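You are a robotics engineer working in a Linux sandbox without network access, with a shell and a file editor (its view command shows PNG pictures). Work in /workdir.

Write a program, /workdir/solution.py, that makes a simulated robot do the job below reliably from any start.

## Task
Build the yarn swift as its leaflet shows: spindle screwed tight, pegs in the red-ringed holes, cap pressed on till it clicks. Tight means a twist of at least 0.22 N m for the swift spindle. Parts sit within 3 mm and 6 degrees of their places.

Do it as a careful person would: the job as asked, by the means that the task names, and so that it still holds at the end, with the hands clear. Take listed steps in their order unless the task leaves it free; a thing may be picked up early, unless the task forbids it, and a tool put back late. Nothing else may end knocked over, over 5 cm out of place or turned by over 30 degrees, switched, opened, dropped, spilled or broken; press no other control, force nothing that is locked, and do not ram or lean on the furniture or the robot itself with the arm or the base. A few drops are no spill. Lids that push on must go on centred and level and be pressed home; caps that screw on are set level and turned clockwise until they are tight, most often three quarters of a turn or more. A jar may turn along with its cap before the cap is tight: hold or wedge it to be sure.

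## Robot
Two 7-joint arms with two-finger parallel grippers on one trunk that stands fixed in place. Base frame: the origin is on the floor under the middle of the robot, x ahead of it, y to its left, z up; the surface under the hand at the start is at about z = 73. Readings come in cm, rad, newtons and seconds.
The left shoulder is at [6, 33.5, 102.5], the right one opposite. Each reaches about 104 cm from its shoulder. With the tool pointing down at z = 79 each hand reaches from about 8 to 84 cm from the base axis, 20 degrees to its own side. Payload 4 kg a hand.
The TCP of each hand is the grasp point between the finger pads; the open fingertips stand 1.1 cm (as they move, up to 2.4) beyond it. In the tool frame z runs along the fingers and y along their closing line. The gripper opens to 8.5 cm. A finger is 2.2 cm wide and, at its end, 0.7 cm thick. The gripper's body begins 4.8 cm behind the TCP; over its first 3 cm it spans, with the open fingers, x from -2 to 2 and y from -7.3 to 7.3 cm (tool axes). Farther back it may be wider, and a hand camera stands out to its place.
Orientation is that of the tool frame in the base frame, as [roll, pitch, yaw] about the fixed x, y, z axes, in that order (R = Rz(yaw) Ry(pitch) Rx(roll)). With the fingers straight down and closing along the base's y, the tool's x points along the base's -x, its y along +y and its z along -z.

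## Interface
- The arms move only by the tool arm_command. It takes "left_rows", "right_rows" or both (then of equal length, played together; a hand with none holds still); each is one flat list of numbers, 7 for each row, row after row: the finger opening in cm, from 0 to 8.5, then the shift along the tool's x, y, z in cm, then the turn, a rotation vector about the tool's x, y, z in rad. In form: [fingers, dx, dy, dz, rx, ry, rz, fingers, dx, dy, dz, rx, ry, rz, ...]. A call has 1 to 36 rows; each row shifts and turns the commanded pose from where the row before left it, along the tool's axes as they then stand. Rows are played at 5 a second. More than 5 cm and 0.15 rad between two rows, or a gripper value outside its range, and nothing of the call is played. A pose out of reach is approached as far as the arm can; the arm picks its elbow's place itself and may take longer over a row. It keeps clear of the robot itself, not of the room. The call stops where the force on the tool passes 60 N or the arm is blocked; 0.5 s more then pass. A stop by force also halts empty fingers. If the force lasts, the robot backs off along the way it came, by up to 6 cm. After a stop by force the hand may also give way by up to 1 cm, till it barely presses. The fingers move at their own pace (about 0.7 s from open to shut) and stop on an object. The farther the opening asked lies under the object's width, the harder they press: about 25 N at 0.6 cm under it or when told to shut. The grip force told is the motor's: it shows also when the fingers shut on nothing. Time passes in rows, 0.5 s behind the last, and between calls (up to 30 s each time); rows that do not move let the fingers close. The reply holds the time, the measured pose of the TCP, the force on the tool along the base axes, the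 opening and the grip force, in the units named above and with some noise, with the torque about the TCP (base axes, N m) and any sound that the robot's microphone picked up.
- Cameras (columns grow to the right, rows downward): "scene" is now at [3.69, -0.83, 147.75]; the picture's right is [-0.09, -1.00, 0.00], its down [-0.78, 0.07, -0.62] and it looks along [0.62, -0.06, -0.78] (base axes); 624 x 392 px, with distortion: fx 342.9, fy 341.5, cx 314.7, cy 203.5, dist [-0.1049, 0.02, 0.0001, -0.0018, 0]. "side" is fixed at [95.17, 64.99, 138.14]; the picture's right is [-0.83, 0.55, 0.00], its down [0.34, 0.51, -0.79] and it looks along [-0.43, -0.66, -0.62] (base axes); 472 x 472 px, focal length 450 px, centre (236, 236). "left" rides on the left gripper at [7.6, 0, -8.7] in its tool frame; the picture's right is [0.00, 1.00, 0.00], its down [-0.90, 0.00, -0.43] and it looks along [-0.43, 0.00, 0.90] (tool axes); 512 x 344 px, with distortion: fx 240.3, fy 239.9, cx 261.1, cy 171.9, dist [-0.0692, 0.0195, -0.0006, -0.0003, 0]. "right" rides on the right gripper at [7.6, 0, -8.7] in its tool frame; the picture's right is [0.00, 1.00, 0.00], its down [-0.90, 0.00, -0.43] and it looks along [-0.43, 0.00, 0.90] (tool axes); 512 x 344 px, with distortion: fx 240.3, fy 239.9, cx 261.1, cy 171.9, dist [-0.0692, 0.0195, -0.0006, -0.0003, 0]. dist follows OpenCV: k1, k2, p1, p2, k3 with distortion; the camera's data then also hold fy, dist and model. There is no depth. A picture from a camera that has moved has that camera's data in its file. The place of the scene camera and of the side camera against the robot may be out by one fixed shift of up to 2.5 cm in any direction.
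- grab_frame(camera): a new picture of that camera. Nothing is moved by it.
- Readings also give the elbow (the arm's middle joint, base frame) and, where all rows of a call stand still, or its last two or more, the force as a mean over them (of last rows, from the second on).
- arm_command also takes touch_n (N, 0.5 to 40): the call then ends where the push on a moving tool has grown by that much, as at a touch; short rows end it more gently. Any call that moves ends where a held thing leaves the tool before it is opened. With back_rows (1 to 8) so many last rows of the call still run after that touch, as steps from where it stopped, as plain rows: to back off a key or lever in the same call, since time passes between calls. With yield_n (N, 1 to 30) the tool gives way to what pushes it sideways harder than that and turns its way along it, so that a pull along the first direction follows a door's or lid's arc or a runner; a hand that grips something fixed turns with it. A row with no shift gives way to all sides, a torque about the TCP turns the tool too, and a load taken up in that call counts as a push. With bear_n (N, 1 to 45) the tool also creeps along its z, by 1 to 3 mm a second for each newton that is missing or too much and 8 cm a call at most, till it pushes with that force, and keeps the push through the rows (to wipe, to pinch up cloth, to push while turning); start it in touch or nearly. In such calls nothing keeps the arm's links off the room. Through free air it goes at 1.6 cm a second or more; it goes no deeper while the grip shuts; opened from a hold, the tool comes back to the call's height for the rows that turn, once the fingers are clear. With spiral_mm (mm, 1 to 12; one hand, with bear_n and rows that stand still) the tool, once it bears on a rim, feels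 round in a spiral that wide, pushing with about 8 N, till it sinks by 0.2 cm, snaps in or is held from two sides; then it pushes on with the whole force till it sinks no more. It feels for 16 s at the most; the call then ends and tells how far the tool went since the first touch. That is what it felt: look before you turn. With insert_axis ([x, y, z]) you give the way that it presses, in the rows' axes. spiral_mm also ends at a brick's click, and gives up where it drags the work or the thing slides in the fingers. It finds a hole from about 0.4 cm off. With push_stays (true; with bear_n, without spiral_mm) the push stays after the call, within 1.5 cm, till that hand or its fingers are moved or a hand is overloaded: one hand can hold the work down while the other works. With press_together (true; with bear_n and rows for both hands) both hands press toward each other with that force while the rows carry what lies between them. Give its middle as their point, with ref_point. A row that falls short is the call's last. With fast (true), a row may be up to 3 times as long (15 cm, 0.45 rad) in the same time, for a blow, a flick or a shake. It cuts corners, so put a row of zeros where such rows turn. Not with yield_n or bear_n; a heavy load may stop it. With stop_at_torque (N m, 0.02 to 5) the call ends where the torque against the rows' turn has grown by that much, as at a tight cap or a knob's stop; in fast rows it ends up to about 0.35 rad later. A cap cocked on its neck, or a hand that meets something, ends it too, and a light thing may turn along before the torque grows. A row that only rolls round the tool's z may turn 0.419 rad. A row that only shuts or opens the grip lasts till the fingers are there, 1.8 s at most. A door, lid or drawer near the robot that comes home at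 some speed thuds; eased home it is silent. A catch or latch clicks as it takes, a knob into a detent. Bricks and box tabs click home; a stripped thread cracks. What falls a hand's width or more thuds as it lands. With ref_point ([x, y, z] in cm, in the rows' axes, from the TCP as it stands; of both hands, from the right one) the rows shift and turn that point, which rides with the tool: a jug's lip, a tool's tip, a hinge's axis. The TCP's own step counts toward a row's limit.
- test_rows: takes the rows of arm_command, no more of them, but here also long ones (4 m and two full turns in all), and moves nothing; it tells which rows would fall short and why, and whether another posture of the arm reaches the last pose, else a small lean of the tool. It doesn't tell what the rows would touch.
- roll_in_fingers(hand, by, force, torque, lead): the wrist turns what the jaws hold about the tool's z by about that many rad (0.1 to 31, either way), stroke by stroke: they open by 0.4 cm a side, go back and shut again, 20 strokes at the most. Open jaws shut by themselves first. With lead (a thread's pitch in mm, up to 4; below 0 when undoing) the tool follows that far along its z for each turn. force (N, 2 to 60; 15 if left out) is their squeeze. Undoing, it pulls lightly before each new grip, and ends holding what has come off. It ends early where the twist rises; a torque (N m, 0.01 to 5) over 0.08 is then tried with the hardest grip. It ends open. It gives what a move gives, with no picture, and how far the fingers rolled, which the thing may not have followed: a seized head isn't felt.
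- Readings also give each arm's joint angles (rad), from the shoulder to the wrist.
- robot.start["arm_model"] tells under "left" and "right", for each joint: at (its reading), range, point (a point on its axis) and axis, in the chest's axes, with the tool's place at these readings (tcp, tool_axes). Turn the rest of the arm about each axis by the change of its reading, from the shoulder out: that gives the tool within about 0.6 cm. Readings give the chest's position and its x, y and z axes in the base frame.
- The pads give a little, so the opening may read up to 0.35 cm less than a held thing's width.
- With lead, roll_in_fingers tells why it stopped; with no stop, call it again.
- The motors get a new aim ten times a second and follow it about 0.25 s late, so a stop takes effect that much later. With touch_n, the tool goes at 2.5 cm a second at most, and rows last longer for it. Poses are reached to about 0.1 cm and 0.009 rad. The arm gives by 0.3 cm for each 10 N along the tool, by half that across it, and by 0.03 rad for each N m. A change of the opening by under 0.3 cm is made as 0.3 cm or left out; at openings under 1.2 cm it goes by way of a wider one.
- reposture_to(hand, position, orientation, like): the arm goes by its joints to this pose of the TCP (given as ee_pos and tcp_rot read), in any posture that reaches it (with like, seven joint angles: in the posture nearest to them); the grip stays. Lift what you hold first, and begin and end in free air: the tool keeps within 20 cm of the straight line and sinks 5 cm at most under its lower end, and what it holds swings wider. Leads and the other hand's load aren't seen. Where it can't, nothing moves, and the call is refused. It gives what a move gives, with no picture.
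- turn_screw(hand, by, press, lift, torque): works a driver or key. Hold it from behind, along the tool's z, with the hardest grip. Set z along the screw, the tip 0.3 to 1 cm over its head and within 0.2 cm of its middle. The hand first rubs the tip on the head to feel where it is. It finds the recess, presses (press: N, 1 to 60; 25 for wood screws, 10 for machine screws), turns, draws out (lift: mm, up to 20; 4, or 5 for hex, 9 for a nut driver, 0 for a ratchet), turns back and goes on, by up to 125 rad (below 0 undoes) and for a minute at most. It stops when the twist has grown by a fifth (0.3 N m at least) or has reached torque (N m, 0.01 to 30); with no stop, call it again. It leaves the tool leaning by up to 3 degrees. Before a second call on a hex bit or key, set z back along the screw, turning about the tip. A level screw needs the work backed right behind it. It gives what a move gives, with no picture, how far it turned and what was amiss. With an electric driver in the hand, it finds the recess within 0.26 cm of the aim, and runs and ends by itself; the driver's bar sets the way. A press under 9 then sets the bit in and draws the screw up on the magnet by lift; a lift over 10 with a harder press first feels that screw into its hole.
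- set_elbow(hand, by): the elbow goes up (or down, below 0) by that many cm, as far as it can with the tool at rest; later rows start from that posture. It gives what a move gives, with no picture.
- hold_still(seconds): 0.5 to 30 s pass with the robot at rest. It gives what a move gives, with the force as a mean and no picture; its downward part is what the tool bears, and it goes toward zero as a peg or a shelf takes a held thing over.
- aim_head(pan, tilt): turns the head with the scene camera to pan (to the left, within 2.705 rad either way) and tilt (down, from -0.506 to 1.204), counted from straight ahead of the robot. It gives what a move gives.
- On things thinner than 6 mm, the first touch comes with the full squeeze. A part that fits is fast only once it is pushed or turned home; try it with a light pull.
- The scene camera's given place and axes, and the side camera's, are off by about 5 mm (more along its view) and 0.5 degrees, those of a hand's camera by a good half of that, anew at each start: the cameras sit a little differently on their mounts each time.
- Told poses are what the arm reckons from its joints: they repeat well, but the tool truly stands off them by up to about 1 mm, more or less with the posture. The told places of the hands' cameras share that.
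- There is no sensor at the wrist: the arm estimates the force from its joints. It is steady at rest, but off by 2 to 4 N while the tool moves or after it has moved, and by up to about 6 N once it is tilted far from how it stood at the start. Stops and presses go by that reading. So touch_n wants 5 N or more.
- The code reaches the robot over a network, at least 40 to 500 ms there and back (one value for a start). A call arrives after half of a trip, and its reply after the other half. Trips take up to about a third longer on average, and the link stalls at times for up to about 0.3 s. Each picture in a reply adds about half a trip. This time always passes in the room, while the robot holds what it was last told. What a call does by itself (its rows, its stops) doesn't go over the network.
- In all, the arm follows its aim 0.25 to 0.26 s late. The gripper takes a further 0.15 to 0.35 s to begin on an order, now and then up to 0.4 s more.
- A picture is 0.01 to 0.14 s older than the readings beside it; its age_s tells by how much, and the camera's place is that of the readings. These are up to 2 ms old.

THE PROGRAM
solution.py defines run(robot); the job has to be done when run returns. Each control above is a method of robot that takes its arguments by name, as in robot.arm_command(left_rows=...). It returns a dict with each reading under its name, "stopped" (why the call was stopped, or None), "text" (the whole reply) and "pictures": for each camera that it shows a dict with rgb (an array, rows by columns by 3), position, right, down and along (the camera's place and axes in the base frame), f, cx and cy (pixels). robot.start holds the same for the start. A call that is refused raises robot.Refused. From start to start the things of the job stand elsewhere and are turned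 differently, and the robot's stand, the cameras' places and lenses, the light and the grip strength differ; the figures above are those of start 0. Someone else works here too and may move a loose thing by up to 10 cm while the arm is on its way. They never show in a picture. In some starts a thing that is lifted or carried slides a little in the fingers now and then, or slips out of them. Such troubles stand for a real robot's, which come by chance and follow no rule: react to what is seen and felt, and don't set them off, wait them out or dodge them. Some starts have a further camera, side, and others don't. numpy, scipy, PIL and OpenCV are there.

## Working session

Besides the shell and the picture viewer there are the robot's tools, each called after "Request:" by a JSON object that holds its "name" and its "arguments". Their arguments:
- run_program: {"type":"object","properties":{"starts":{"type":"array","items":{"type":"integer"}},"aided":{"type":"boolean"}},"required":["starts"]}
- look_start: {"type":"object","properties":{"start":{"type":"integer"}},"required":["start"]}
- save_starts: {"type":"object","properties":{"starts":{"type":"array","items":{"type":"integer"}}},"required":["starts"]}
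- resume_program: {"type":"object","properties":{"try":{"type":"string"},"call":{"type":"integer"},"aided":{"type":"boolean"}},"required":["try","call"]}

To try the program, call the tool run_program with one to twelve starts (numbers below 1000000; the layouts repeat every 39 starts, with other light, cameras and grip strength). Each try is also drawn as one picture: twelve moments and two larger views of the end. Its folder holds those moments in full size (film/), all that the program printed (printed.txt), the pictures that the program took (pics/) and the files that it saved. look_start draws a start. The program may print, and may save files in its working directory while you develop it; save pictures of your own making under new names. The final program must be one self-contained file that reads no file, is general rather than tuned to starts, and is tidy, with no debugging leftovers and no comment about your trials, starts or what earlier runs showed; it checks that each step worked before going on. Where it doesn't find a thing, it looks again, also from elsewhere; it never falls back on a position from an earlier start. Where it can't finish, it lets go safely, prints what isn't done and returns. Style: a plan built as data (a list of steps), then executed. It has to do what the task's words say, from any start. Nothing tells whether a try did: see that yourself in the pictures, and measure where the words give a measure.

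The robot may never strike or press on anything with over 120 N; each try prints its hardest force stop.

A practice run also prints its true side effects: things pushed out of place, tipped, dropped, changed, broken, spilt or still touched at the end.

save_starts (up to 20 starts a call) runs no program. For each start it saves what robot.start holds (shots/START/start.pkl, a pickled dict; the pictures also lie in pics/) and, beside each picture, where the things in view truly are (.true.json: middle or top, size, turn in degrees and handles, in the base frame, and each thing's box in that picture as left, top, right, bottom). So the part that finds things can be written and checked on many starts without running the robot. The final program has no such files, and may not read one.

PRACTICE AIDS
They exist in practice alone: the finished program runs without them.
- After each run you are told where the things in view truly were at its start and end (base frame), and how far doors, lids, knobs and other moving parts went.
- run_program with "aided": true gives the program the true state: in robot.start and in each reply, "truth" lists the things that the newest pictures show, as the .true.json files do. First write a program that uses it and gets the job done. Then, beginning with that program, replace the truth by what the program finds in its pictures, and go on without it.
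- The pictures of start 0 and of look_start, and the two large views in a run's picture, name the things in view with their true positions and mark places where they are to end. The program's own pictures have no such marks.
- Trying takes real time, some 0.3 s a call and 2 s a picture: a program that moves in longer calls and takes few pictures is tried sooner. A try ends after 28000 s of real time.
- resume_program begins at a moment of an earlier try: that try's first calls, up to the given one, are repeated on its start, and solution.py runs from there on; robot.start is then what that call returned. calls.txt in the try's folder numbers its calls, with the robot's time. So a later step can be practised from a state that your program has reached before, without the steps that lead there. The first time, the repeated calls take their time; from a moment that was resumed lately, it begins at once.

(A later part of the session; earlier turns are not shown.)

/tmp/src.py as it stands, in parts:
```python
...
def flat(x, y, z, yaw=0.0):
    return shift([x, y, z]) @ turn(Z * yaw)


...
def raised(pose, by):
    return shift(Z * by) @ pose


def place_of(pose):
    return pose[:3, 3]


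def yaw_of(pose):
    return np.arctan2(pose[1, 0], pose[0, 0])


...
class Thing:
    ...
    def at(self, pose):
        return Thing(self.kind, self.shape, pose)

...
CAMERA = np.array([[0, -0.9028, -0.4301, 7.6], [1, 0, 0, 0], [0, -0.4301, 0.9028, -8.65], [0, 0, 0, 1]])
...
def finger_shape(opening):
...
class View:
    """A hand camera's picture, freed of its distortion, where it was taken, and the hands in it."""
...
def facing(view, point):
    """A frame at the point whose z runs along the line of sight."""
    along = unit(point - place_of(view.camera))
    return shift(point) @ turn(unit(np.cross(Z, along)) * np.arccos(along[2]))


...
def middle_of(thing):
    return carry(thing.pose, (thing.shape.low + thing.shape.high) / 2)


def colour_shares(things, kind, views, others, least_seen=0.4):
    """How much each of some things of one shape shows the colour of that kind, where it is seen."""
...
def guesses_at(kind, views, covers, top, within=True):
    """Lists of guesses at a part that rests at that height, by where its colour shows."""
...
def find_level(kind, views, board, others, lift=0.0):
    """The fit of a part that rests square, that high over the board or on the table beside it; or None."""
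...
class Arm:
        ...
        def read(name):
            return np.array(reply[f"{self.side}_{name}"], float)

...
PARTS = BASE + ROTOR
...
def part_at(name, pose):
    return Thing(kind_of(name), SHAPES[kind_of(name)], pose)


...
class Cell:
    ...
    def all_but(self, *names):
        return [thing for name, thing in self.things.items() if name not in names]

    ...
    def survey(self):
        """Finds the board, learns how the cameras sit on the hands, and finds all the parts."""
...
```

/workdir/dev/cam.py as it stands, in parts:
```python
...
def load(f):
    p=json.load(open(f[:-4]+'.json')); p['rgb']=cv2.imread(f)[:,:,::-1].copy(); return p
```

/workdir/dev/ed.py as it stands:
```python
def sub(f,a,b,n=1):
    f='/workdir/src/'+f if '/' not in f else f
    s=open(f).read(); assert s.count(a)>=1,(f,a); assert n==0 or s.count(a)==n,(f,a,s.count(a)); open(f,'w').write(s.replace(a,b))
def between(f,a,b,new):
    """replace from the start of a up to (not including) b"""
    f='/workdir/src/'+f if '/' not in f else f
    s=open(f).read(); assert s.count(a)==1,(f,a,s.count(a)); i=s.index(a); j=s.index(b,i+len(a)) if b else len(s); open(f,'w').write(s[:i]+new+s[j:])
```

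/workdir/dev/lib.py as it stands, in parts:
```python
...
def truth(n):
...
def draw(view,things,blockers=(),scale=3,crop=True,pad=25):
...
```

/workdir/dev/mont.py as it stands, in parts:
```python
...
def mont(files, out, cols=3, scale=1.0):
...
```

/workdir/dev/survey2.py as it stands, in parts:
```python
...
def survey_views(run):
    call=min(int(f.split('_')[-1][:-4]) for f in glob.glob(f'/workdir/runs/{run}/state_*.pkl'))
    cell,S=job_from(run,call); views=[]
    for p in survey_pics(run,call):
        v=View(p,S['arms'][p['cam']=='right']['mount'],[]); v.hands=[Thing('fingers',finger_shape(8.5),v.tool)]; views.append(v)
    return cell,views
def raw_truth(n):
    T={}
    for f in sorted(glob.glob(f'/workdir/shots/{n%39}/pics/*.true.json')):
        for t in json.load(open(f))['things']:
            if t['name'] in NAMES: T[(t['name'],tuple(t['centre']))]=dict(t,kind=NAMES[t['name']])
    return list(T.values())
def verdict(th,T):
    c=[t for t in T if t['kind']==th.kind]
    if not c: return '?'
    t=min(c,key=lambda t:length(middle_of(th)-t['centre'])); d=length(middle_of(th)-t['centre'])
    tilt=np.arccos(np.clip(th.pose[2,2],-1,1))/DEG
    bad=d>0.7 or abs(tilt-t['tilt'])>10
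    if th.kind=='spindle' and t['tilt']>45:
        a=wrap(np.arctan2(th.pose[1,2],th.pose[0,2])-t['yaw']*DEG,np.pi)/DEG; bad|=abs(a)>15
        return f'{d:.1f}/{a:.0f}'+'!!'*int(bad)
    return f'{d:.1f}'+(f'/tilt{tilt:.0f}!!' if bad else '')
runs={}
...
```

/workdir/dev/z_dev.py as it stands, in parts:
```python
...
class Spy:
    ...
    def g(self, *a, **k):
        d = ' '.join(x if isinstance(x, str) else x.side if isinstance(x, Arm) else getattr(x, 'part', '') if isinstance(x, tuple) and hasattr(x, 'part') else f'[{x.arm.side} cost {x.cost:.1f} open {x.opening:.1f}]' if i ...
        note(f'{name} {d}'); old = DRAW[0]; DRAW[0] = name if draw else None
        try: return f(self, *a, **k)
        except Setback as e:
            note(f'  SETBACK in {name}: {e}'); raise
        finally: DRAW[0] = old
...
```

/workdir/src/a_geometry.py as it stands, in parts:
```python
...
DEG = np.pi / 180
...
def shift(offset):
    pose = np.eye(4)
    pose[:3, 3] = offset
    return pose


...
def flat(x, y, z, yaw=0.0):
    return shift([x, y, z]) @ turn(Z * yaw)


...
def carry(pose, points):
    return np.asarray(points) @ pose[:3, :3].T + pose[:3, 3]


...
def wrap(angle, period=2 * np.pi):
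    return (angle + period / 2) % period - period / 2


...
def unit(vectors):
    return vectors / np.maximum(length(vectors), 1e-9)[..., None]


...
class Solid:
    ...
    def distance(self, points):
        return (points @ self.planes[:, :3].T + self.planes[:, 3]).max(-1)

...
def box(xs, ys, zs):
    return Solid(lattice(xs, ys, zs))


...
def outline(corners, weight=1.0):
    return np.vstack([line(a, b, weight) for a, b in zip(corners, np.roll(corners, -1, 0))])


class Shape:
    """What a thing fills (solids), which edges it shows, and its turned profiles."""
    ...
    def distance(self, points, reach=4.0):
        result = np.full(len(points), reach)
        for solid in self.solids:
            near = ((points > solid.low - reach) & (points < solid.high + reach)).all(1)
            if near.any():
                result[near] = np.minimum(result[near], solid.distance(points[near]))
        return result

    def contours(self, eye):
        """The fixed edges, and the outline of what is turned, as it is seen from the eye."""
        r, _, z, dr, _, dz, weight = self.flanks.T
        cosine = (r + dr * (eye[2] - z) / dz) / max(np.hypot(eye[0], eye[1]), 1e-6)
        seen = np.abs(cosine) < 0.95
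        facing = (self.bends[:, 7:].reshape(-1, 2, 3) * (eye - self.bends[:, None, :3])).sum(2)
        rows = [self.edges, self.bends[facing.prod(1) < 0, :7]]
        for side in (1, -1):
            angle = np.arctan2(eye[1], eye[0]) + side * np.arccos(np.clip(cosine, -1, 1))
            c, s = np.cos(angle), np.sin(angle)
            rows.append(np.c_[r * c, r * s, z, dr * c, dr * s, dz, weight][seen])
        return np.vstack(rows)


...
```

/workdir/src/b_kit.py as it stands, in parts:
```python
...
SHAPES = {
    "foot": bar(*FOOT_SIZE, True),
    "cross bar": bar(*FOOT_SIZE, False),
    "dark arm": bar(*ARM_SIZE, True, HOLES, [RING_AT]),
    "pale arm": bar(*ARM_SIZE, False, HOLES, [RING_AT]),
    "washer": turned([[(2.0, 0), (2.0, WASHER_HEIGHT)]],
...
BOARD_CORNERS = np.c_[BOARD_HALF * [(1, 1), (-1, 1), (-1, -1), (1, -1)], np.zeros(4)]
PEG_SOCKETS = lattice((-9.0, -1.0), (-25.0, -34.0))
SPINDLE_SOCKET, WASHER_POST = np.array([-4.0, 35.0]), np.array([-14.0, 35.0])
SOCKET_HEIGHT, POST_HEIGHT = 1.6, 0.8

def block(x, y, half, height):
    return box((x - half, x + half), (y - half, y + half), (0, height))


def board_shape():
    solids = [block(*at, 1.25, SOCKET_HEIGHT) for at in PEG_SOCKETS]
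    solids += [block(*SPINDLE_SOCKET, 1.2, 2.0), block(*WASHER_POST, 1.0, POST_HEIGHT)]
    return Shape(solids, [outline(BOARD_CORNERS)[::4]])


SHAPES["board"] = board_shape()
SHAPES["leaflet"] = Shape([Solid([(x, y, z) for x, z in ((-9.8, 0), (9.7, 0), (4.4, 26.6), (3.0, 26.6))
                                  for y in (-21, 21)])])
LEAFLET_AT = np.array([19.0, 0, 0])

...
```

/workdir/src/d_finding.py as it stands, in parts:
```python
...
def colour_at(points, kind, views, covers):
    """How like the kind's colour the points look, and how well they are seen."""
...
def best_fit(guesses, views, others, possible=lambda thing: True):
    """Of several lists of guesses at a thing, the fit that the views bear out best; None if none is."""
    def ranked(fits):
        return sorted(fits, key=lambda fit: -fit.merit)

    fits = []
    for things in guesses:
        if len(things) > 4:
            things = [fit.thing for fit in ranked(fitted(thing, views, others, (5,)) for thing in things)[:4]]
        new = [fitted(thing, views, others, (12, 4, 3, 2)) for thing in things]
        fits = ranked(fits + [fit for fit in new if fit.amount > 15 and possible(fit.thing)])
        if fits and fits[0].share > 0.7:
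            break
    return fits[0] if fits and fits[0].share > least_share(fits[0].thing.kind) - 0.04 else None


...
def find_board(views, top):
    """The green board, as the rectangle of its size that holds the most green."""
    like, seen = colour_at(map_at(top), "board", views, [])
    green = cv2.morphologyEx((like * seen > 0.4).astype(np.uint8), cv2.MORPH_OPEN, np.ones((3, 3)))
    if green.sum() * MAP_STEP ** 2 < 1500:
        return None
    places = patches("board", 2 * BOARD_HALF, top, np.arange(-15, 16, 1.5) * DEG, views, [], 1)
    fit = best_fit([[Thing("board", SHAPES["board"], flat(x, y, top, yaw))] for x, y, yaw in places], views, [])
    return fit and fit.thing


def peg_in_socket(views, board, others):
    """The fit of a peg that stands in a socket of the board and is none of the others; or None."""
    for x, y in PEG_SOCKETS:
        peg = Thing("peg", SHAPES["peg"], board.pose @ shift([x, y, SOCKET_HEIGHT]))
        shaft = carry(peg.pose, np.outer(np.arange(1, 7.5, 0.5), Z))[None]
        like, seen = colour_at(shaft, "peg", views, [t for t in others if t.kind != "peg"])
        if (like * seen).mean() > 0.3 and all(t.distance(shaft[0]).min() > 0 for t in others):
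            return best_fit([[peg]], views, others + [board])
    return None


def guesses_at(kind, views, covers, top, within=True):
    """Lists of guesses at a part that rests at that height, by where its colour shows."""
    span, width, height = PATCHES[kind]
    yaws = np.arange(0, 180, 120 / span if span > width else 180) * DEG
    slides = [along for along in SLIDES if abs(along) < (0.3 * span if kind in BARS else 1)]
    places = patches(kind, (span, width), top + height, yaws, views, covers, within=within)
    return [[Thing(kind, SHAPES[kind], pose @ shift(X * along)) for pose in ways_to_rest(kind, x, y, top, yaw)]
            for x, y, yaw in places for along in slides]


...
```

View /tmp/m.png

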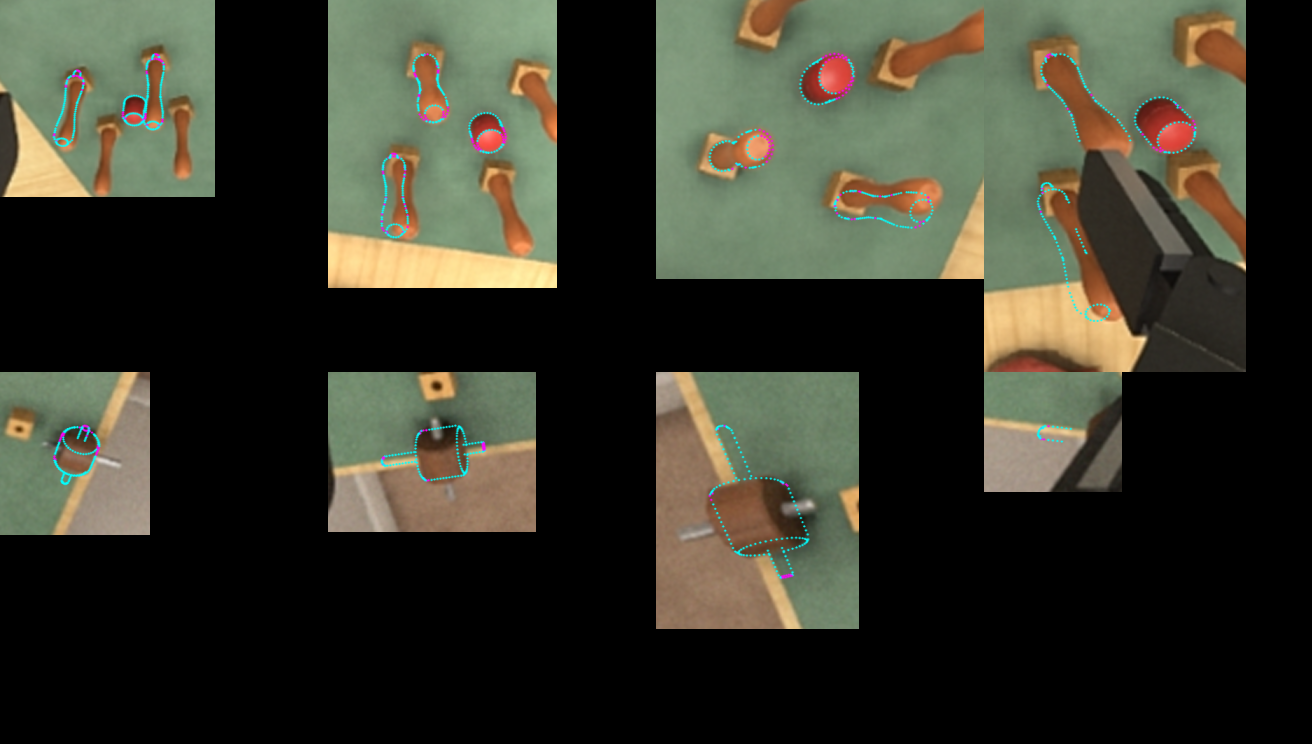

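```bash
cd /workdir; cat > /tmp/t.py <<'EOF'
__name__='x'
exec(open('/workdir/dev/survey2.py').read())
_f=fitted
def fitted(thing,views,others,reaches):
    r=_f(thing,views,others,reaches)
    if V and (len(reaches)>1 or abs(thing.pose[2,2])>.5 or r.merit>8): print('   ',reaches,middle_of(thing).round(1),'->',middle_of(r.thing).round(1),r.thing.pose[:3,2].round(2),f'share {r.share:.2f} amount {r.amount:.0f} merit {r.merit:.1f}')
    return r
V=False
cell,views=survey_views('027_start61'); B=cell.things['board']
def vw(n,opening=8.5):
    f=glob.glob(f'/workdir/runs/027_start61/pics/{n}_*.json')[0]; p=json.load(open(f)); p['rgb']=cv2.imread(f[:-4]+'png')[:,:,::-1].copy()
    v=View(p,cell.arms['right' in f].mount,[]); v.hands=[Thing('fingers',finger_shape(opening),v.tool)]; return v
V=True
print('survey'); r=find_level('cap',views,B,cell.all_but('board','cap')); print(r[1:])
print('290'); v=vw(290); r2=find_level('cap',[v],B,cell.all_but('board','cap')); print(r2[1:])
up=part_at('cap',flat(77.65,-33.35,cell.floor))
print(fitted(up,[v],[],(12,4,3,2))[1:], fitted(up,[vw(285,4.8)],[],(12,4,3,2))[1:])
ims=[draw(x,[r.thing],scale=6) for x in views[1::2]]+[draw(v,[r2.thing],scale=6),draw(v,[up],scale=6)]
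mont([i for i in ims if i.size],'/tmp/m.png',3,0.8)
EOF
OMP_NUM_THREADS=1 python3 /tmp/t.py
```

```text
survey
    (5,) [ 77.9 -33.5  74.2] -> [ 77.9 -33.7  74.2] [ 1.   -0.05  0.  ] share 0.37 amount 89 merit 11.9
    (5,) [ 77.9 -33.5  74.2] -> [ 77.9 -33.6  74.2] [0.92 0.39 0.  ] share 0.44 amount 77 merit 14.6
    (5,) [ 77.9 -33.5  74.2] -> [ 78.  -33.7  74.2] [ 0.76  0.65 -0.  ] share 0.66 amount 135 merit 59.4
    (5,) [ 78.  -33.6  74.2] -> [ 78.  -33.6  74.2] [ 0.6  0.8 -0. ] share 0.49 amount 72 merit 17.6
    (5,) [ 78.  -33.6  74.2] -> [ 78.  -33.6  74.2] [ 0.1  1.  -0. ] share 0.40 amount 71 merit 11.5
    (5,) [ 78.  -33.6  74.2] -> [ 78.1 -33.7  74.2] [-0.33  0.94 -0.  ] share 0.49 amount 86 merit 20.7
    (5,) [ 78.  -33.6  74.2] -> [ 78.  -33.7  74.2] [-0.57  0.82  0.  ] share 0.60 amount 105 merit 37.4
    (5,) [ 78.1 -33.5  74.2] -> [ 78.1 -33.7  74.2] [-0.7   0.72  0.  ] share 0.56 amount 92 merit 28.5
    (5,) [ 78.1 -33.5  74.2] -> [ 78.1 -33.6  74.2] [-0.9   0.43 -0.  ] share 0.49 amount 84 merit 20.1
    (5,) [ 78.1 -33.5  74.2] -> [ 78.1 -33.6  74.2] [-0.99  0.14  0.  ] share 0.45 amount 77 merit 15.7
    (5,) [ 78.1 -33.5  74.2] -> [ 78.  -33.7  74.2] [-0.88 -0.48 -0.  ] share 0.46 amount 73 merit 15.4
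    (5,) [ 78.1 -33.5  74.2] -> [ 78.1 -33.7  74.2] [-0.77 -0.64 -0.  ] share 0.67 amount 144 merit 64.6
    (5,) [ 78.  -33.4  74.2] -> [ 78.  -33.7  74.2] [-0.56 -0.83  0.  ] share 0.45 amount 71 merit 14.2
    (5,) [ 78.  -33.4  74.2] -> [ 78.  -33.4  74.2] [-0.12 -0.99  0.  ] share 0.45 amount 120 merit 24.6
    (5,) [ 78.  -33.4  74.2] -> [ 78.  -33.5  74.2] [ 0.19 -0.98  0.  ] share 0.35 amount 89 merit 11.1
    (5,) [ 78.  -33.4  74.2] -> [ 77.9 -33.4  74.2] [ 0.46 -0.89  0.  ] share 0.37 amount 94 merit 13.0
    (5,) [ 77.9 -33.5  74.2] -> [ 78.  -33.6  74.2] [ 0.76 -0.65  0.  ] share 0.35 amount 90 merit 11.3
    (5,) [ 78.  -33.5  74.1] -> [ 78.2 -33.9  74.1] [-0.  0.  1.] share 0.59 amount 96 merit 33.2
    (5,) [ 78.  -33.5  74.3] -> [ 77.9 -33.6  74.3] [ 0. -0. -1.] share 0.50 amount 121 merit 29.7
    (12, 4, 3, 2) [ 78.1 -33.7  74.2] -> [ 78.2 -33.9  74.2] [-0.75 -0.66 -0.  ] share 0.71 amount 173 merit 86.1
    (12, 4, 3, 2) [ 78.  -33.7  74.2] -> [ 78.  -33.7  74.2] [ 0.76  0.65 -0.  ] share 0.66 amount 139 merit 61.6
    (12, 4, 3, 2) [ 78.  -33.7  74.2] -> [ 78.  -33.7  74.2] [-0.63  0.78  0.  ] share 0.60 amount 104 merit 36.9
    (12, 4, 3, 2) [ 78.2 -33.9  74.1] -> [ 78.2 -33.9  74.1] [-0.  0.  1.] share 0.62 amount 102 merit 39.3
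    (5,) [ 77.9 -33.5  75.1] -> [ 77.7 -33.5  75.1] [ 1.   -0.05  0.  ] share 0.38 amount 92 merit 13.2
    (5,) [ 77.9 -33.5  75.1] -> [ 77.7 -33.5  75.1] [0.89 0.45 0.  ] share 0.49 amount 85 merit 20.1
    (5,) [ 77.9 -33.5  75.1] -> [ 77.8 -33.5  75.1] [0.77 0.63 0.  ] share 0.65 amount 129 merit 53.9
    (5,) [ 78.  -33.6  75.1] -> [ 77.9 -33.5  75.1] [ 0.7   0.72 -0.  ] share 0.50 amount 74 merit 18.6
    (5,) [ 78.  -33.6  75.1] -> [ 77.8 -33.5  75.1] [0.2  0.98 0.  ] share 0.40 amount 68 merit 10.9
    (5,) [ 78.  -33.6  75.1] -> [ 77.9 -33.5  75.1] [-0.55  0.84  0.  ] share 0.38 amount 64 merit 9.3
    (5,) [ 78.1 -33.5  75.1] -> [ 77.9 -33.5  75.1] [-0.72  0.7   0.  ] share 0.40 amount 62 merit 9.9
    (5,) [ 78.1 -33.5  75.1] -> [ 78.  -33.5  75.1] [-0.91  0.4  -0.  ] share 0.41 amount 64 merit 10.8
    (5,) [ 78.1 -33.5  75.1] -> [ 77.8 -33.4  75.1] [-0.86 -0.52 -0.  ] share 0.42 amount 60 merit 10.6
    (5,) [ 78.1 -33.5  75.1] -> [ 77.8 -33.5  75.1] [-0.75 -0.67  0.  ] share 0.64 amount 135 merit 55.8
    (5,) [ 78.  -33.4  75.1] -> [ 77.9 -33.5  75.1] [-0.62 -0.78  0.  ] share 0.53 amount 83 merit 23.4
    (5,) [ 78.  -33.4  75.1] -> [ 77.9 -33.3  75.1] [-0.21 -0.98  0.  ] share 0.53 amount 137 merit 38.4
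    (5,) [ 78.  -33.4  75.1] -> [ 77.9 -33.3  75.1] [ 0.12 -0.99 -0.  ] share 0.41 amount 96 merit 16.1
    (5,) [ 78.  -33.4  75.1] -> [ 77.8 -33.4  75.1] [ 0.55 -0.83 -0.  ] share 0.46 amount 105 merit 21.7
    (5,) [ 77.9 -33.5  75.1] -> [ 77.8 -33.4  75.1] [ 0.65 -0.76 -0.  ] share 0.47 amount 117 merit 25.9
    (5,) [ 77.9 -33.5  75.1] -> [ 77.8 -33.4  75.1] [ 0.94 -0.34 -0.  ] share 0.38 amount 103 merit 14.9
    (5,) [ 78.  -33.5  75. ] -> [ 77.7 -33.4  75. ] [-0.  0.  1.] share 0.72 amount 119 merit 62.1
    (5,) [ 78.  -33.5  75.2] -> [ 77.9 -33.5  75.2] [-0. -0. -1.] share 0.41 amount 90 merit 14.9
    (12, 4, 3, 2) [ 77.7 -33.4  75. ] -> [ 77.7 -33.3  75. ] [-0.  0.  1.] share 0.80 amount 132 merit 84.7
    (12, 4, 3, 2) [ 77.8 -33.5  75.1] -> [ 77.7 -33.3  75.1] [-0.73 -0.69  0.  ] share 0.70 amount 149 merit 72.2
    (12, 4, 3, 2) [ 77.8 -33.5  75.1] -> [ 77.6 -33.3  75.1] [0.8 0.6 0. ] share 0.68 amount 145 merit 66.9
    (12, 4, 3, 2) [ 77.9 -33.3  75.1] -> [ 77.8 -33.3  75.1] [-0.17 -0.99  0.  ] share 0.53 amount 137 merit 38.8
(np.float64(0.8022722256210192), np.float64(131.65287222440926), np.float64(84.73714999558052))
290
    (5,) [ 77.4 -33.5  74.2] -> [ 77.7 -33.4  74.2] [1. 0. 0.] share 0.59 amount 52 merit 18.3
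    (5,) [ 77.4 -33.5  74.2] -> [ 77.7 -33.4  74.2] [0.94 0.33 0.  ] share 0.63 amount 55 merit 21.4
    (5,) [ 77.4 -33.5  74.2] -> [ 77.7 -33.4  74.2] [0.81 0.59 0.  ] share 0.63 amount 44 merit 17.5
    (5,) [ 77.5 -33.6  74.2] -> [ 77.7 -33.4  74.2] [0.59 0.81 0.  ] share 0.56 amount 48 merit 14.9
    (5,) [ 77.5 -33.6  74.2] -> [ 77.7 -33.5  74.2] [0.07 1.   0.  ] share 0.60 amount 52 merit 18.6
    (5,) [ 77.5 -33.6  74.2] -> [ 77.8 -33.4  74.2] [-0.22  0.98 -0.  ] share 0.59 amount 53 merit 18.6
    (5,) [ 77.5 -33.6  74.2] -> [ 77.8 -33.4  74.2] [-0.44  0.9   0.  ] share 0.60 amount 31 merit 11.3
    (5,) [ 77.4 -33.5  74.2] -> [ 77.7 -33.3  74.2] [ 0.94 -0.34 -0.  ] share 0.54 amount 48 merit 13.9
    (5,) [ 77.5 -33.5  74.1] -> [ 77.6 -33.4  74.1] [-0. -0.  1.] share 0.41 amount 14 merit 2.3
    (5,) [ 77.5 -33.5  74.3] -> [ 77.7 -33.4  74.3] [ 0.  0. -1.] share 0.44 amount 30 merit 5.9
    (12, 4, 3, 2) [ 77.7 -33.4  74.2] -> [ 77.7 -33.3  74.2] [0.94 0.35 0.  ] share 0.68 amount 43 merit 19.9
    (12, 4, 3, 2) [ 77.7 -33.5  74.2] -> [ 77.8 -33.4  74.2] [-0.03  1.    0.  ] share 0.69 amount 61 merit 28.8
    (12, 4, 3, 2) [ 77.8 -33.4  74.2] -> [ 77.8 -33.4  74.2] [-0.26  0.97 -0.  ] share 0.68 amount 62 merit 29.2
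    (12, 4, 3, 2) [ 77.7 -33.4  74.2] -> [ 77.7 -33.3  74.2] [ 1.   -0.01  0.  ] share 0.66 amount 58 merit 25.1
    (5,) [ 77.4 -33.5  75.1] -> [ 77.7 -33.4  75.1] [ 1. -0.  0.] share 0.58 amount 51 merit 16.9
    (5,) [ 77.4 -33.5  75.1] -> [ 77.7 -33.4  75.1] [0.93 0.36 0.  ] share 0.60 amount 49 merit 18.1
    (5,) [ 77.4 -33.5  75.1] -> [ 77.6 -33.4  75.1] [0.83 0.56 0.  ] share 0.61 amount 43 merit 15.8
    (5,) [ 77.5 -33.6  75.1] -> [ 77.6 -33.4  75.1] [0.59 0.81 0.  ] share 0.54 amount 43 merit 12.4
    (5,) [ 77.5 -33.6  75.1] -> [ 77.7 -33.4  75.1] [0.12 0.99 0.  ] share 0.59 amount 52 merit 18.0
    (5,) [ 77.5 -33.6  75.1] -> [ 77.7 -33.4  75.1] [-0.2   0.98 -0.  ] share 0.59 amount 52 merit 18.1
    (5,) [ 77.5 -33.6  75.1] -> [ 77.7 -33.4  75.1] [-0.47  0.88 -0.  ] share 0.59 amount 31 merit 10.6
    (5,) [ 77.4 -33.5  75.1] -> [ 77.6 -33.4  75.1] [ 0.95 -0.32  0.  ] share 0.55 amount 49 merit 14.6
    (5,) [ 77.5 -33.5  75. ] -> [ 77.7 -33.4  75. ] [-0.  0.  1.] share 0.81 amount 32 merit 20.6
    (5,) [ 77.5 -33.5  75.2] -> [ 77.6 -33.4  75.2] [ 0.  0. -1.] share 0.43 amount 30 merit 5.5
    (12, 4, 3, 2) [ 77.7 -33.4  75. ] -> [ 77.7 -33.4  75. ] [-0.  0.  1.] share 0.82 amount 29 merit 19.5
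    (12, 4, 3, 2) [ 77.7 -33.4  75.1] -> [ 77.7 -33.4  75.1] [-0.19  0.98 -0.  ] share 0.64 amount 58 merit 23.4
    (12, 4, 3, 2) [ 77.7 -33.4  75.1] -> [ 77.7 -33.4  75.1] [0.93 0.37 0.  ] share 0.58 amount 31 merit 10.8
    (12, 4, 3, 2) [ 77.7 -33.4  75.1] -> [ 77.7 -33.4  75.1] [-0.  1.  0.] share 0.65 amount 57 merit 23.7
(np.float64(0.6456229372941318), np.float64(56.8148184818836), np.float64(23.682062675351787))
    (12, 4, 3, 2) [ 77.6 -33.4  75. ] -> [ 77.7 -33.4  75. ] [-0.  0.  1.] share 0.82 amount 29 merit 19.7
    (12, 4, 3, 2) [ 77.6 -33.4  75. ] -> [ 77.7 -33.4  75. ] [0. 0. 1.] share 0.82 amount 41 merit 27.1
(np.float64(0.8230860942482793), np.float64(29.137247736389085), np.float64(19.739632160391903)) (np.float64(0.8175171861109912), np.float64(40.50797657179962), np.float64(27.072872175192366))
```

View /tmp/m.png

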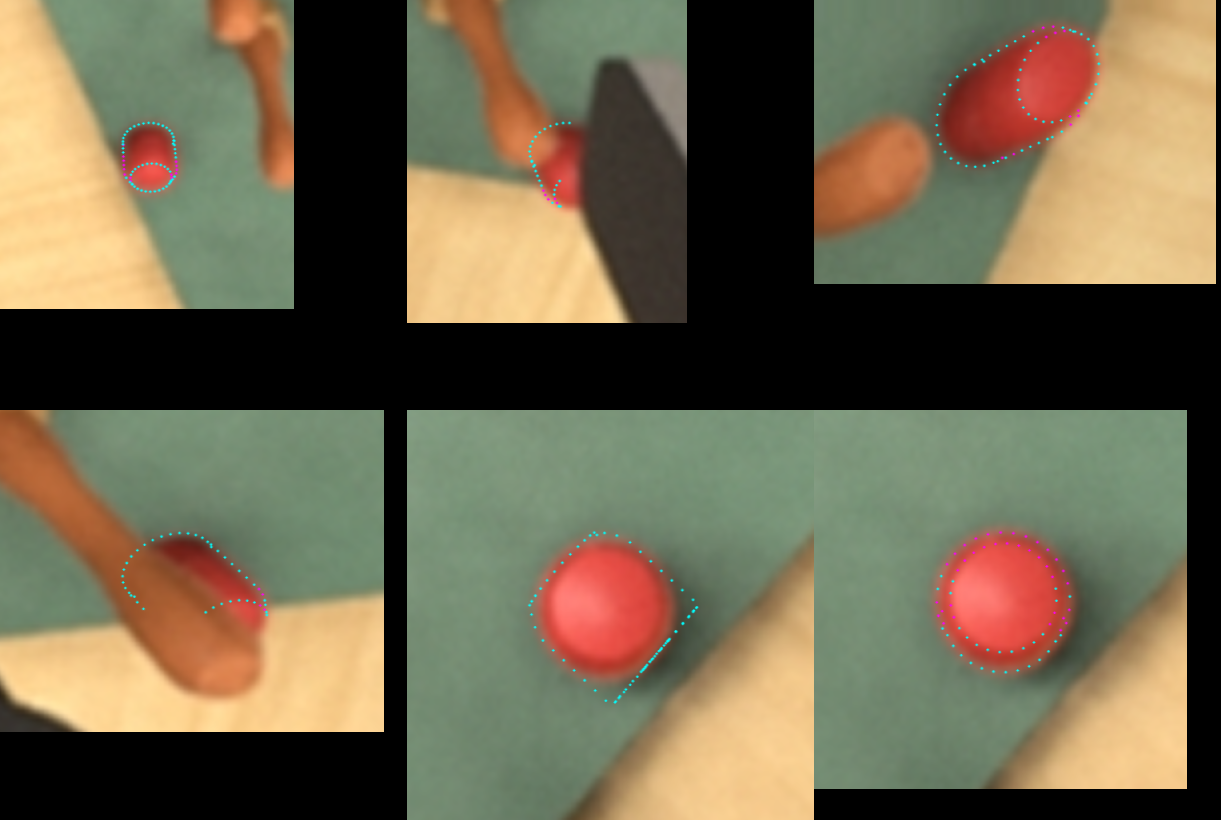

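```bash
cd /workdir; cp -r src /tmp/src_before; cat > /tmp/e.py <<'EOF'
exec(open('/workdir/dev/ed.py').read())
sub('a_geometry.py','''        rows = [self.edges, self.bends[facing.prod(1) < 0, :7]]
''','''        # Edges of more weight are bores and rings in a level face, and do not show from the side.
        edge_on = (self.edges[:, 6] > 1) & (np.abs(unit(eye - self.edges[:, :3])[:, 2]) < 0.2)
        rows = [self.edges[~edge_on], self.bends[facing.prod(1) < 0, :7]]
''')
between('b_kit.py','def block(x, y, half, height):','SHAPES["board"]','''def board_shape():
    """The board's outline, and the blocks on it that hold the pegs, the spindle and the washer."""
    blocks = [(at, 1.25, SOCKET_HEIGHT) for at in PEG_SOCKETS]
    blocks += [(SPINDLE_SOCKET, 1.2, 2.0), (WASHER_POST, 1.0, POST_HEIGHT)]
    solids = [box((x - half, x + half), (y - half, y + half), (0, height)) for (x, y), half, height in blocks]
    tops = [outline(np.sign(BOARD_CORNERS) * half + [*at, height]) for at, half, height in blocks[:-1]]
    return Shape(solids, [outline(BOARD_CORNERS)[::4], *tops])


''')
between('d_finding.py','    for x, y in PEG_SOCKETS:\n        peg = Thing','def guesses_at','''    def stands(peg):
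        shaft = carry(peg.pose, np.outer(np.arange(1, 7.5, 0.5), Z))
        like, seen = colour_at(shaft[None], "peg", views, [t for t in others if t.kind != "peg"])
        return (like * seen).mean() > 0.3 and all(t.distance(shaft).min() > 0 for t in others)

    guesses = [[Thing("peg", SHAPES["peg"], board.pose @ shift([x, y, SOCKET_HEIGHT]))] for x, y in PEG_SOCKETS]
    return best_fit(guesses, views, others + [board], stands)


''')
sub('d_finding.py','others, (5,)) for','others, (9, 4)) for')
EOF
python3 /tmp/e.py; python3 - <<'EOF'
import re
s=open('/workdir/dev/survey2.py').read()
s=s.replace("a=wrap(np.arctan2(th.pose[1,2],th.pose[0,2])-t['yaw']*DEG,np.pi)/DEG; bad|=abs(a)>15","a=np.arctan2(th.pose[1,2],th.pose[0,2])/DEG")
s=s.replace("    return s\nif __name__","""    B=cell.things['board']; socks=carry(B.pose,np.c_[PEG_SOCKETS,np.zeros(4)]); tp=np.array([t['centre'] for t in T if t['kind']=='peg' and t['tilt']<5])
    if len(tp)==4: s+=f'  board {(socks.mean(0)-tp.mean(0))[:2].round(2)}'
    return s\nif __name__""")
open('/workdir/dev/survey2.py','w').write(s)
EOF
OMP_NUM_THREADS=1 timeout 570 python3 dev/survey2.py
```

```text
  0 13.6s  spindle:0.2/154  cap:0.1  board [0.12 0.03]
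  1 15.8s  spindle:0.3/-38  cap:0.2  board [0.12 0.02]
  2 17.0s  spindle:0.1/37  cap:0.2  board [-0.12 -0.04]
  3 20.7s  spindle:0.2/-118  cap:0.2  board [-0.01 -0.01]
  4 12.7s  spindle:0.1/-33  cap:0.1  board [0.04 0.09]
  5 16.2s  spindle:0.2/123  cap:0.2  board [ 0.14 -0.05]
  6 18.7s  spindle:0.2/30  cap:0.1  board [-0.07 -0.08]
  7 18.5s  spindle:0.2/115  cap:0.1  board [0.09 0.07]
  8 14.3s  spindle:0.2/7  cap:0.1  board [-0.05 -0.02]
  9 17.6s  spindle:0.1/41  cap:0.2  board [ 0.13 -0.12]
 10 16.9s  spindle:0.2/-140  cap:0.2  board [0.12 0.04]
 11 16.1s  spindle:0.1/87  cap:0.1  board [-0.04 -0.05]
 12 19.2s  spindle:0.1/-36  cap:0.2  board [ 0.07 -0.  ]
 13 17.5s  spindle:0.2/-18  cap:0.2  board [0.14 0.12]
 14 15.8s  spindle:0.1/130  cap:0.1  board [ 0.13 -0.03]
 15 18.5s  spindle:0.1/-9  cap:0.2  board [-0.05  0.07]
 16 16.6s  spindle:0.2/169  cap:0.2  board [-0.08 -0.11]
 17 20.3s  spindle:0.2/80  cap:0.2  board [0.1  0.11]
 18 14.5s  spindle:0.2/91  cap:0.2  board [-0.06  0.09]
 19 15.8s  spindle:0.2/-159  cap:0.3  board [-0.14  0.01]
 20 16.5s  spindle:0.1/-153  cap:0.2  board [ 0.05 -0.15]
 21 14.8s  spindle:0.2/20  cap:0.2  board [-0.13 -0.1 ]
 22 15.4s  spindle:0.1/-151  cap:0.2  board [0.09 0.01]
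 23 16.0s  spindle:0.1/-29  cap:0.1  board [ 0.15 -0.03]
 24 15.8s  spindle:0.1/7  cap:0.1  board [0.01 0.  ]
 25 13.3s  spindle:0.2/62  cap:0.1  board [ 0.03 -0.06]
 26 13.5s  spindle:0.2/-68  cap:0.2  board [0.06 0.11]
 29 15.2s  spindle:0.1/82  cap:0.1  board [ 0.08 -0.08]
 30 13.2s  spindle:0.2/152  cap:0.1  board [0.16 0.03]
 40 15.2s  spindle:0.2/-37  cap:0.2  board [ 0.06 -0.1 ]
 41 15.8s  spindle:0.1/37  cap:0.1  board [-0.06 -0.01]
 42 19.9s  spindle:0.1/-117  cap:0.1  board [0.01 0.  ]
 43 13.2s  spindle:0.1/-33  cap:0.1  board [0.02 0.02]
 44 15.7s  spindle:0.2/122  cap:0.2  board [0.02 0.03]
 45 17.0s  spindle:0.2/30  cap:0.1  board [-0.1   0.03]
 46 15.1s  spindle:0.1/113  cap:0.2  board [-0.01 -0.03]
 47 13.9s  spindle:0.1/7  cap:0.1  board [ 0.06 -0.08]
 48 17.5s  spindle:0.2/41  cap:0.2  board [-0.01 -0.13]
 49 15.6s  spindle:0.2/-142  cap:0.2  board [ 0.13 -0.03]
 50 17.2s  spindle:0.2/86  cap:0.2  board [0.08 0.04]
 51 20.2s  spindle:0.1/-36  cap:0.2  board [-0.2 -0. ]
 52 17.3s  spindle:0.2/-18  cap:0.2  board [-0.02 -0.06]
 53 14.8s  spindle:0.2/130  cap:0.2  board [-0.03 -0.04]
 54 28.4s  spindle:0.1/-9  cap:0.1  board [-0.1  -0.11]
 55 16.5s  spindle:0.2/167  cap:0.2  board [0.03 0.11]
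 56 16.7s  spindle:0.1/80  cap:0.2  board [-0.16 -0.1 ]
 57 12.5s  spindle:0.1/91  cap:0.1  board [ 0.02 -0.02]
 58 14.2s  spindle:0.1/-158  cap:0.2  board [0.14 0.05]
 59 15.2s  spindle:0.2/-154  cap:0.2  board [0.07 0.03]
 60 13.1s  spindle:0.2/20  cap:0.2  board [-0.11 -0.08]
 61 14.1s  spindle:0.2/-151  cap:0.2  board [ 0.08 -0.08]
 66 30.1s  spindle:0.5/94  dark arm:MISSING!!  cap:0.2  board [-0.2   0.03]
 67 14.2s  spindle:0.2/3  cap:0.2  board [0.01 0.04]
 70 12.9s  spindle:0.1/-105  cap:0.3  board [-0.21 -0.02]
 71 16.8s  spindle:0.1/-87  cap:0.1  board [-0.04  0.02]
 72 17.1s  spindle:0.2/-136  cap:0.2  board [-0.16 -0.06]
 73 14.1s  spindle:0.3/7  cap:0.1  board [-0.01  0.03]
 74 13.7s  spindle:0.1/164  cap:0.2  board [0.02 0.12]
 75 13.3s  spindle:0.1/42  cap:0.1  board [0.09 0.01]
 76 14.8s  spindle:0.2/78  cap:0.2  board [-0.1  -0.04]
```

```bash
cd /workdir; ls -d runs/*start66; cat runs/*start66/printed.txt; cat > /tmp/t.py <<'EOF'
__name__='x'
exec(open('/workdir/dev/survey2.py').read())
cell,views=survey_views(runs[66]); B=cell.things['board']
for n,t in cell.things.items(): print(n,place_of(t.pose).round(1),round(yaw_of(t.pose)/DEG))
T=truth(66)
for t in T: print(t.kind,place_of(t.pose).round(1),round(yaw_of(t.pose)/DEG))
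d=[t for t in T if t.kind=='dark arm'][0]; d=d.at(raised(d.pose,cell.floor-73.9))
print(fitted(d,views,cell.all_but('dark arm'),(12,4,3,2))[1:], [colour_shares([d],k,views,cell.all_but('dark arm','board'))[0] for k in ('dark arm','pale arm')])
print([[middle_of(g[0]).round(1),round(yaw_of(g[0].pose)/DEG)] for g in guesses_at('dark arm',views,[cell.things['leaflet']],cell.floor)][::15])
mont([draw(v,[d],scale=1,crop=False) for v in views],'/tmp/m.png',3,1)
EOF
OMP_NUM_THREADS=1 python3 /tmp/t.py
```

```text
runs/022_start66
foot (set out): the foot is not where it was
foot (set out): the foot is not where it was
foot (set out): the foot is not where it was
foot (set out): the dark arm does not show anywhere
foot (set out): the foot is not where it was
foot (set out): the foot is not where it was
foot (set out): the foot is not where it was
Not done Step(action='set_out', part='foot')
sim time 343.3 calls 87
board [74.7  2.4 73.9] 1
leaflet [93.7  2.7 73.9] 1
pale arm [ 49.3 -24.6  73.9] 94
foot [74.1 13.9 73.9] 136
cross bar [67.2 27.3 73.9] 1
peg 1 [ 66.2 -22.8  75.5] 0
peg 2 [ 66.3 -31.8  75.5] 6
peg 3 [ 74.2 -22.7  75.5] 4
peg 4 [ 74.4 -31.7  75.5] 4
washer [60.5 37.4 74.7] -1
spindle [78.8 33.4 75.9] -97
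cap [ 61.4 -19.7  73.9] 4
foot [74.  14.1 73.9] -44
cross bar [67.2 27.2 73.9] 1
washer [60.6 37.1 74.7] -89
dark arm [50.8 24.  73.9] -89
pale arm [ 49.5 -24.7  73.9] -86
peg [ 66.4 -22.8  75.5] -89
peg [ 66.5 -31.8  75.5] -89
peg [ 74.4 -22.7  75.5] -89
peg [ 74.5 -31.7  75.5] -89
spindle [78.4 35.5 76. ] 0
cap [ 61.5 -19.7  73.9] 170
board [75.1  2.3 73.9] 1
(np.float64(0.5142177163888401), np.float64(1102.727037352958), np.float64(291.5829286676387)) [np.float32(0.58245385), np.float32(1.0929268e-05)]
[[array([50.5, 24. , 74.7]), 92], [array([50.5, 21. , 74.7]), 92]]
```

View /tmp/m.png

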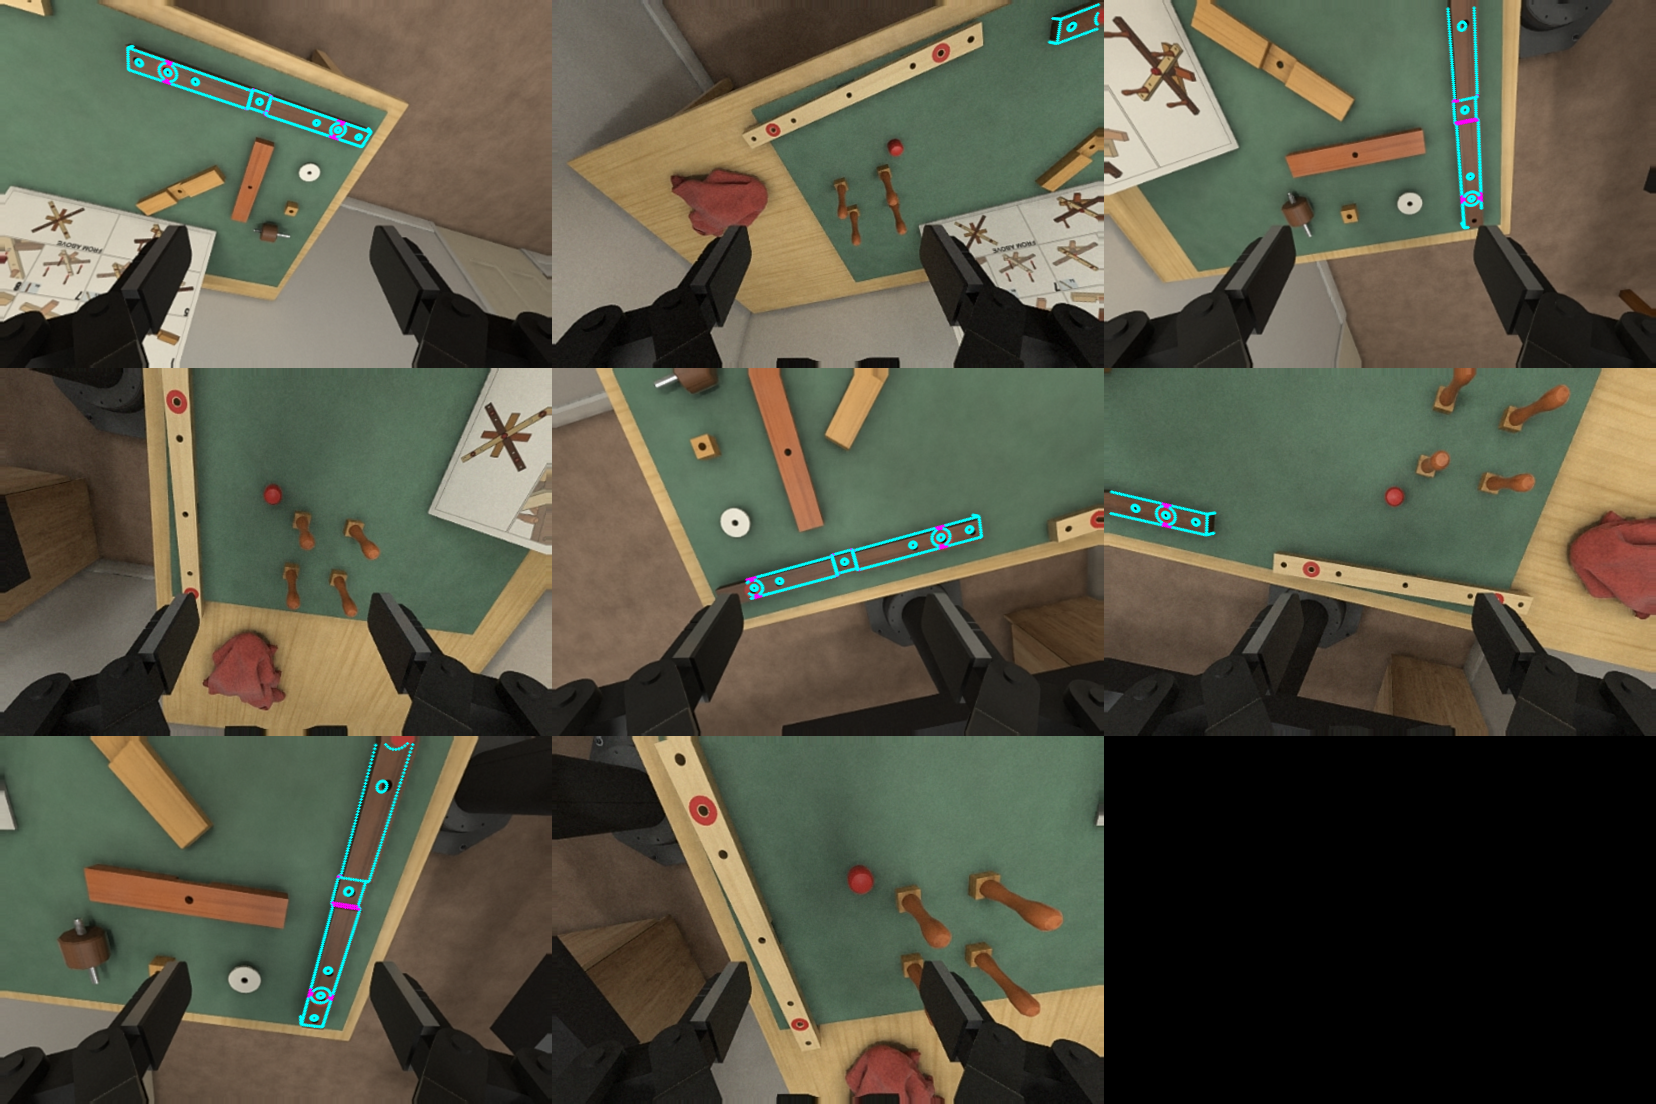

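```bash
cd /workdir; cat > /tmp/t.py <<'EOF'
__name__='x'
exec(open('/workdir/dev/survey2.py').read())
cell,views=survey_views(runs[66]); T=raw_truth(66)
for v in views: v.mount=CAMERA
pairs=iter([views[i:i+2] for i in range(0,8,2)])
cell.look_from=lambda *a: next(pairs); fly=lambda m: True; cell.floor=73.9
cell.survey()
print({n:verdict(cell.things[n],T) if n in cell.things else None for n in PARTS}, cell.floor)
EOF
OMP_NUM_THREADS=1 python3 /tmp/t.py; OMP_NUM_THREADS=1 timeout 500 python3 dev/perch_test.py 2>&1 | tail -24
```

```text
{'foot': '0.1', 'cross bar': '0.1', 'spindle': '0.1/92', 'washer': '0.1', 'dark arm': '0.1', 'pale arm': '0.2', 'peg 1': '0.2', 'peg 2': '0.2', 'peg 3': '0.2', 'peg 4': '0.1', 'cap': '0.2'} 73.86679709230685
  7 level None (14s) | perched [45.6  2.8 76.7] yaw 131 z [-0.  0.  1.] ov 1 sh 0.84 m 632 (11s)
023_start45 dark arm truth (58.9, -5.9, 76.7, -48)
  1 level None (4s) | perched [58.9 -5.9 76.7] yaw 132 z [-0.  0.  1.] ov 1 sh 0.93 m 365 (10s)
  3 level None (6s) | perched [58.9 -5.9 76.7] yaw 132 z [-0.  0.  1.] ov 1 sh 0.92 m 553 (8s)
  7 level None (13s) | perched [58.9 -5.9 76.7] yaw 132 z [ 0. -0.  1.] ov 1 sh 0.86 m 933 (10s)
023_start46 dark arm truth (46, -4.7, 76.7, -40)
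  1 level None (3s) | perched [46.  -4.8 76.6] yaw 140 z [ 0. -0.  1.] ov 1 sh 0.82 m 145 (6s)
  3 level None (7s) | perched [45.9 -4.8 76.6] yaw 140 z [-0.  0.  1.] ov 1 sh 0.83 m 262 (10s)
  7 level None (16s) | perched [46.  -4.8 76.6] yaw 140 z [-0.  0.  1.] ov 1 sh 0.83 m 764 (11s)
023_start44 pale arm truth (62.4, 7.1, 81.5, -143)
  1 level None (4s) | perched [62.5  7.2 81.4] yaw 37 z [0.28 0.22 0.94] ov 0 sh 0.93 m 266 (8s)
  3 level None (7s) | perched None (35s)
  7 level None (15s) | perched [62.5  7.1 81.4] yaw 37 z [0.28 0.22 0.94] ov 0 sh 0.89 m 850 (14s)
023_start41 cap truth (61.1, -3.9, 77.2, 0)
  1 level [60.7 -8.1 75.2] yaw 136 z [ 0.74 -0.67 -0.  ] ov 0 sh 0.78 m 10 (0s) | perched [61.1 -6.8 76.8] yaw 19 z [-0.49  0.51 -0.71] ov 0 sh 0.96 m 22 (7s)
  3 level [ 55.6 -41.7  74.3] yaw -130 z [-0.7  -0.72  0.  ] ov 0 sh 0.38 m 6 (2s) | perched [61.  -4.  77.1] yaw -8 z [ 0.15  0.99 -0.  ] ov 0 sh 0.72 m 29 (8s)
  7 level [ 62.  -47.9  74.3] yaw -105 z [ 0.72  0.7  -0.  ] ov 0 sh 0.41 m 5 (2s) | perched [61.  -4.  77.1] yaw -8 z [ 0.14  0.99 -0.  ] ov 0 sh 0.72 m 29 (8s)
023_start49 spindle truth (64.7, -3.3, 76, 0)
  1 level [64.6 -4.3 75.9] yaw 40 z [0.11 0.99 0.  ] ov 0 sh 0.33 m 4 (1s) | perched [64.7 -3.8 75.8] yaw 175 z [-0.09 -1.   -0.  ] ov 0 sh 0.65 m 26 (11s)
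  3 level [64.7 -3.5 75.9] yaw 90 z [-0.1 -1.  -0. ] ov 0 sh 0.58 m 31 (1s) | perched [64.7 -3.3 76. ] yaw 165 z [-0.07 -1.   -0.06] ov 0 sh 0.68 m 49 (13s)
  7 level [64.8 -3.5 75.9] yaw 89 z [-0.06 -1.   -0.  ] ov 0 sh 0.51 m 59 (3s) | perched [64.8 -3.4 75.9] yaw 170 z [-0.06 -1.   -0.06] ov 0 sh 0.61 m 104 (20s)
024_start49 pale arm truth (60, 0.9, 82, -31)
  1 level None (5s) | perched [49.3 13.8 78.5] yaw 133 z [0.59 0.68 0.44] ov 0 sh 0.82 m 110 (9s)
  3 level None (9s) | perched [60.   0.9 81.9] yaw 149 z [-0.14 -0.71  0.69] ov 0 sh 0.85 m 423 (7s)
```

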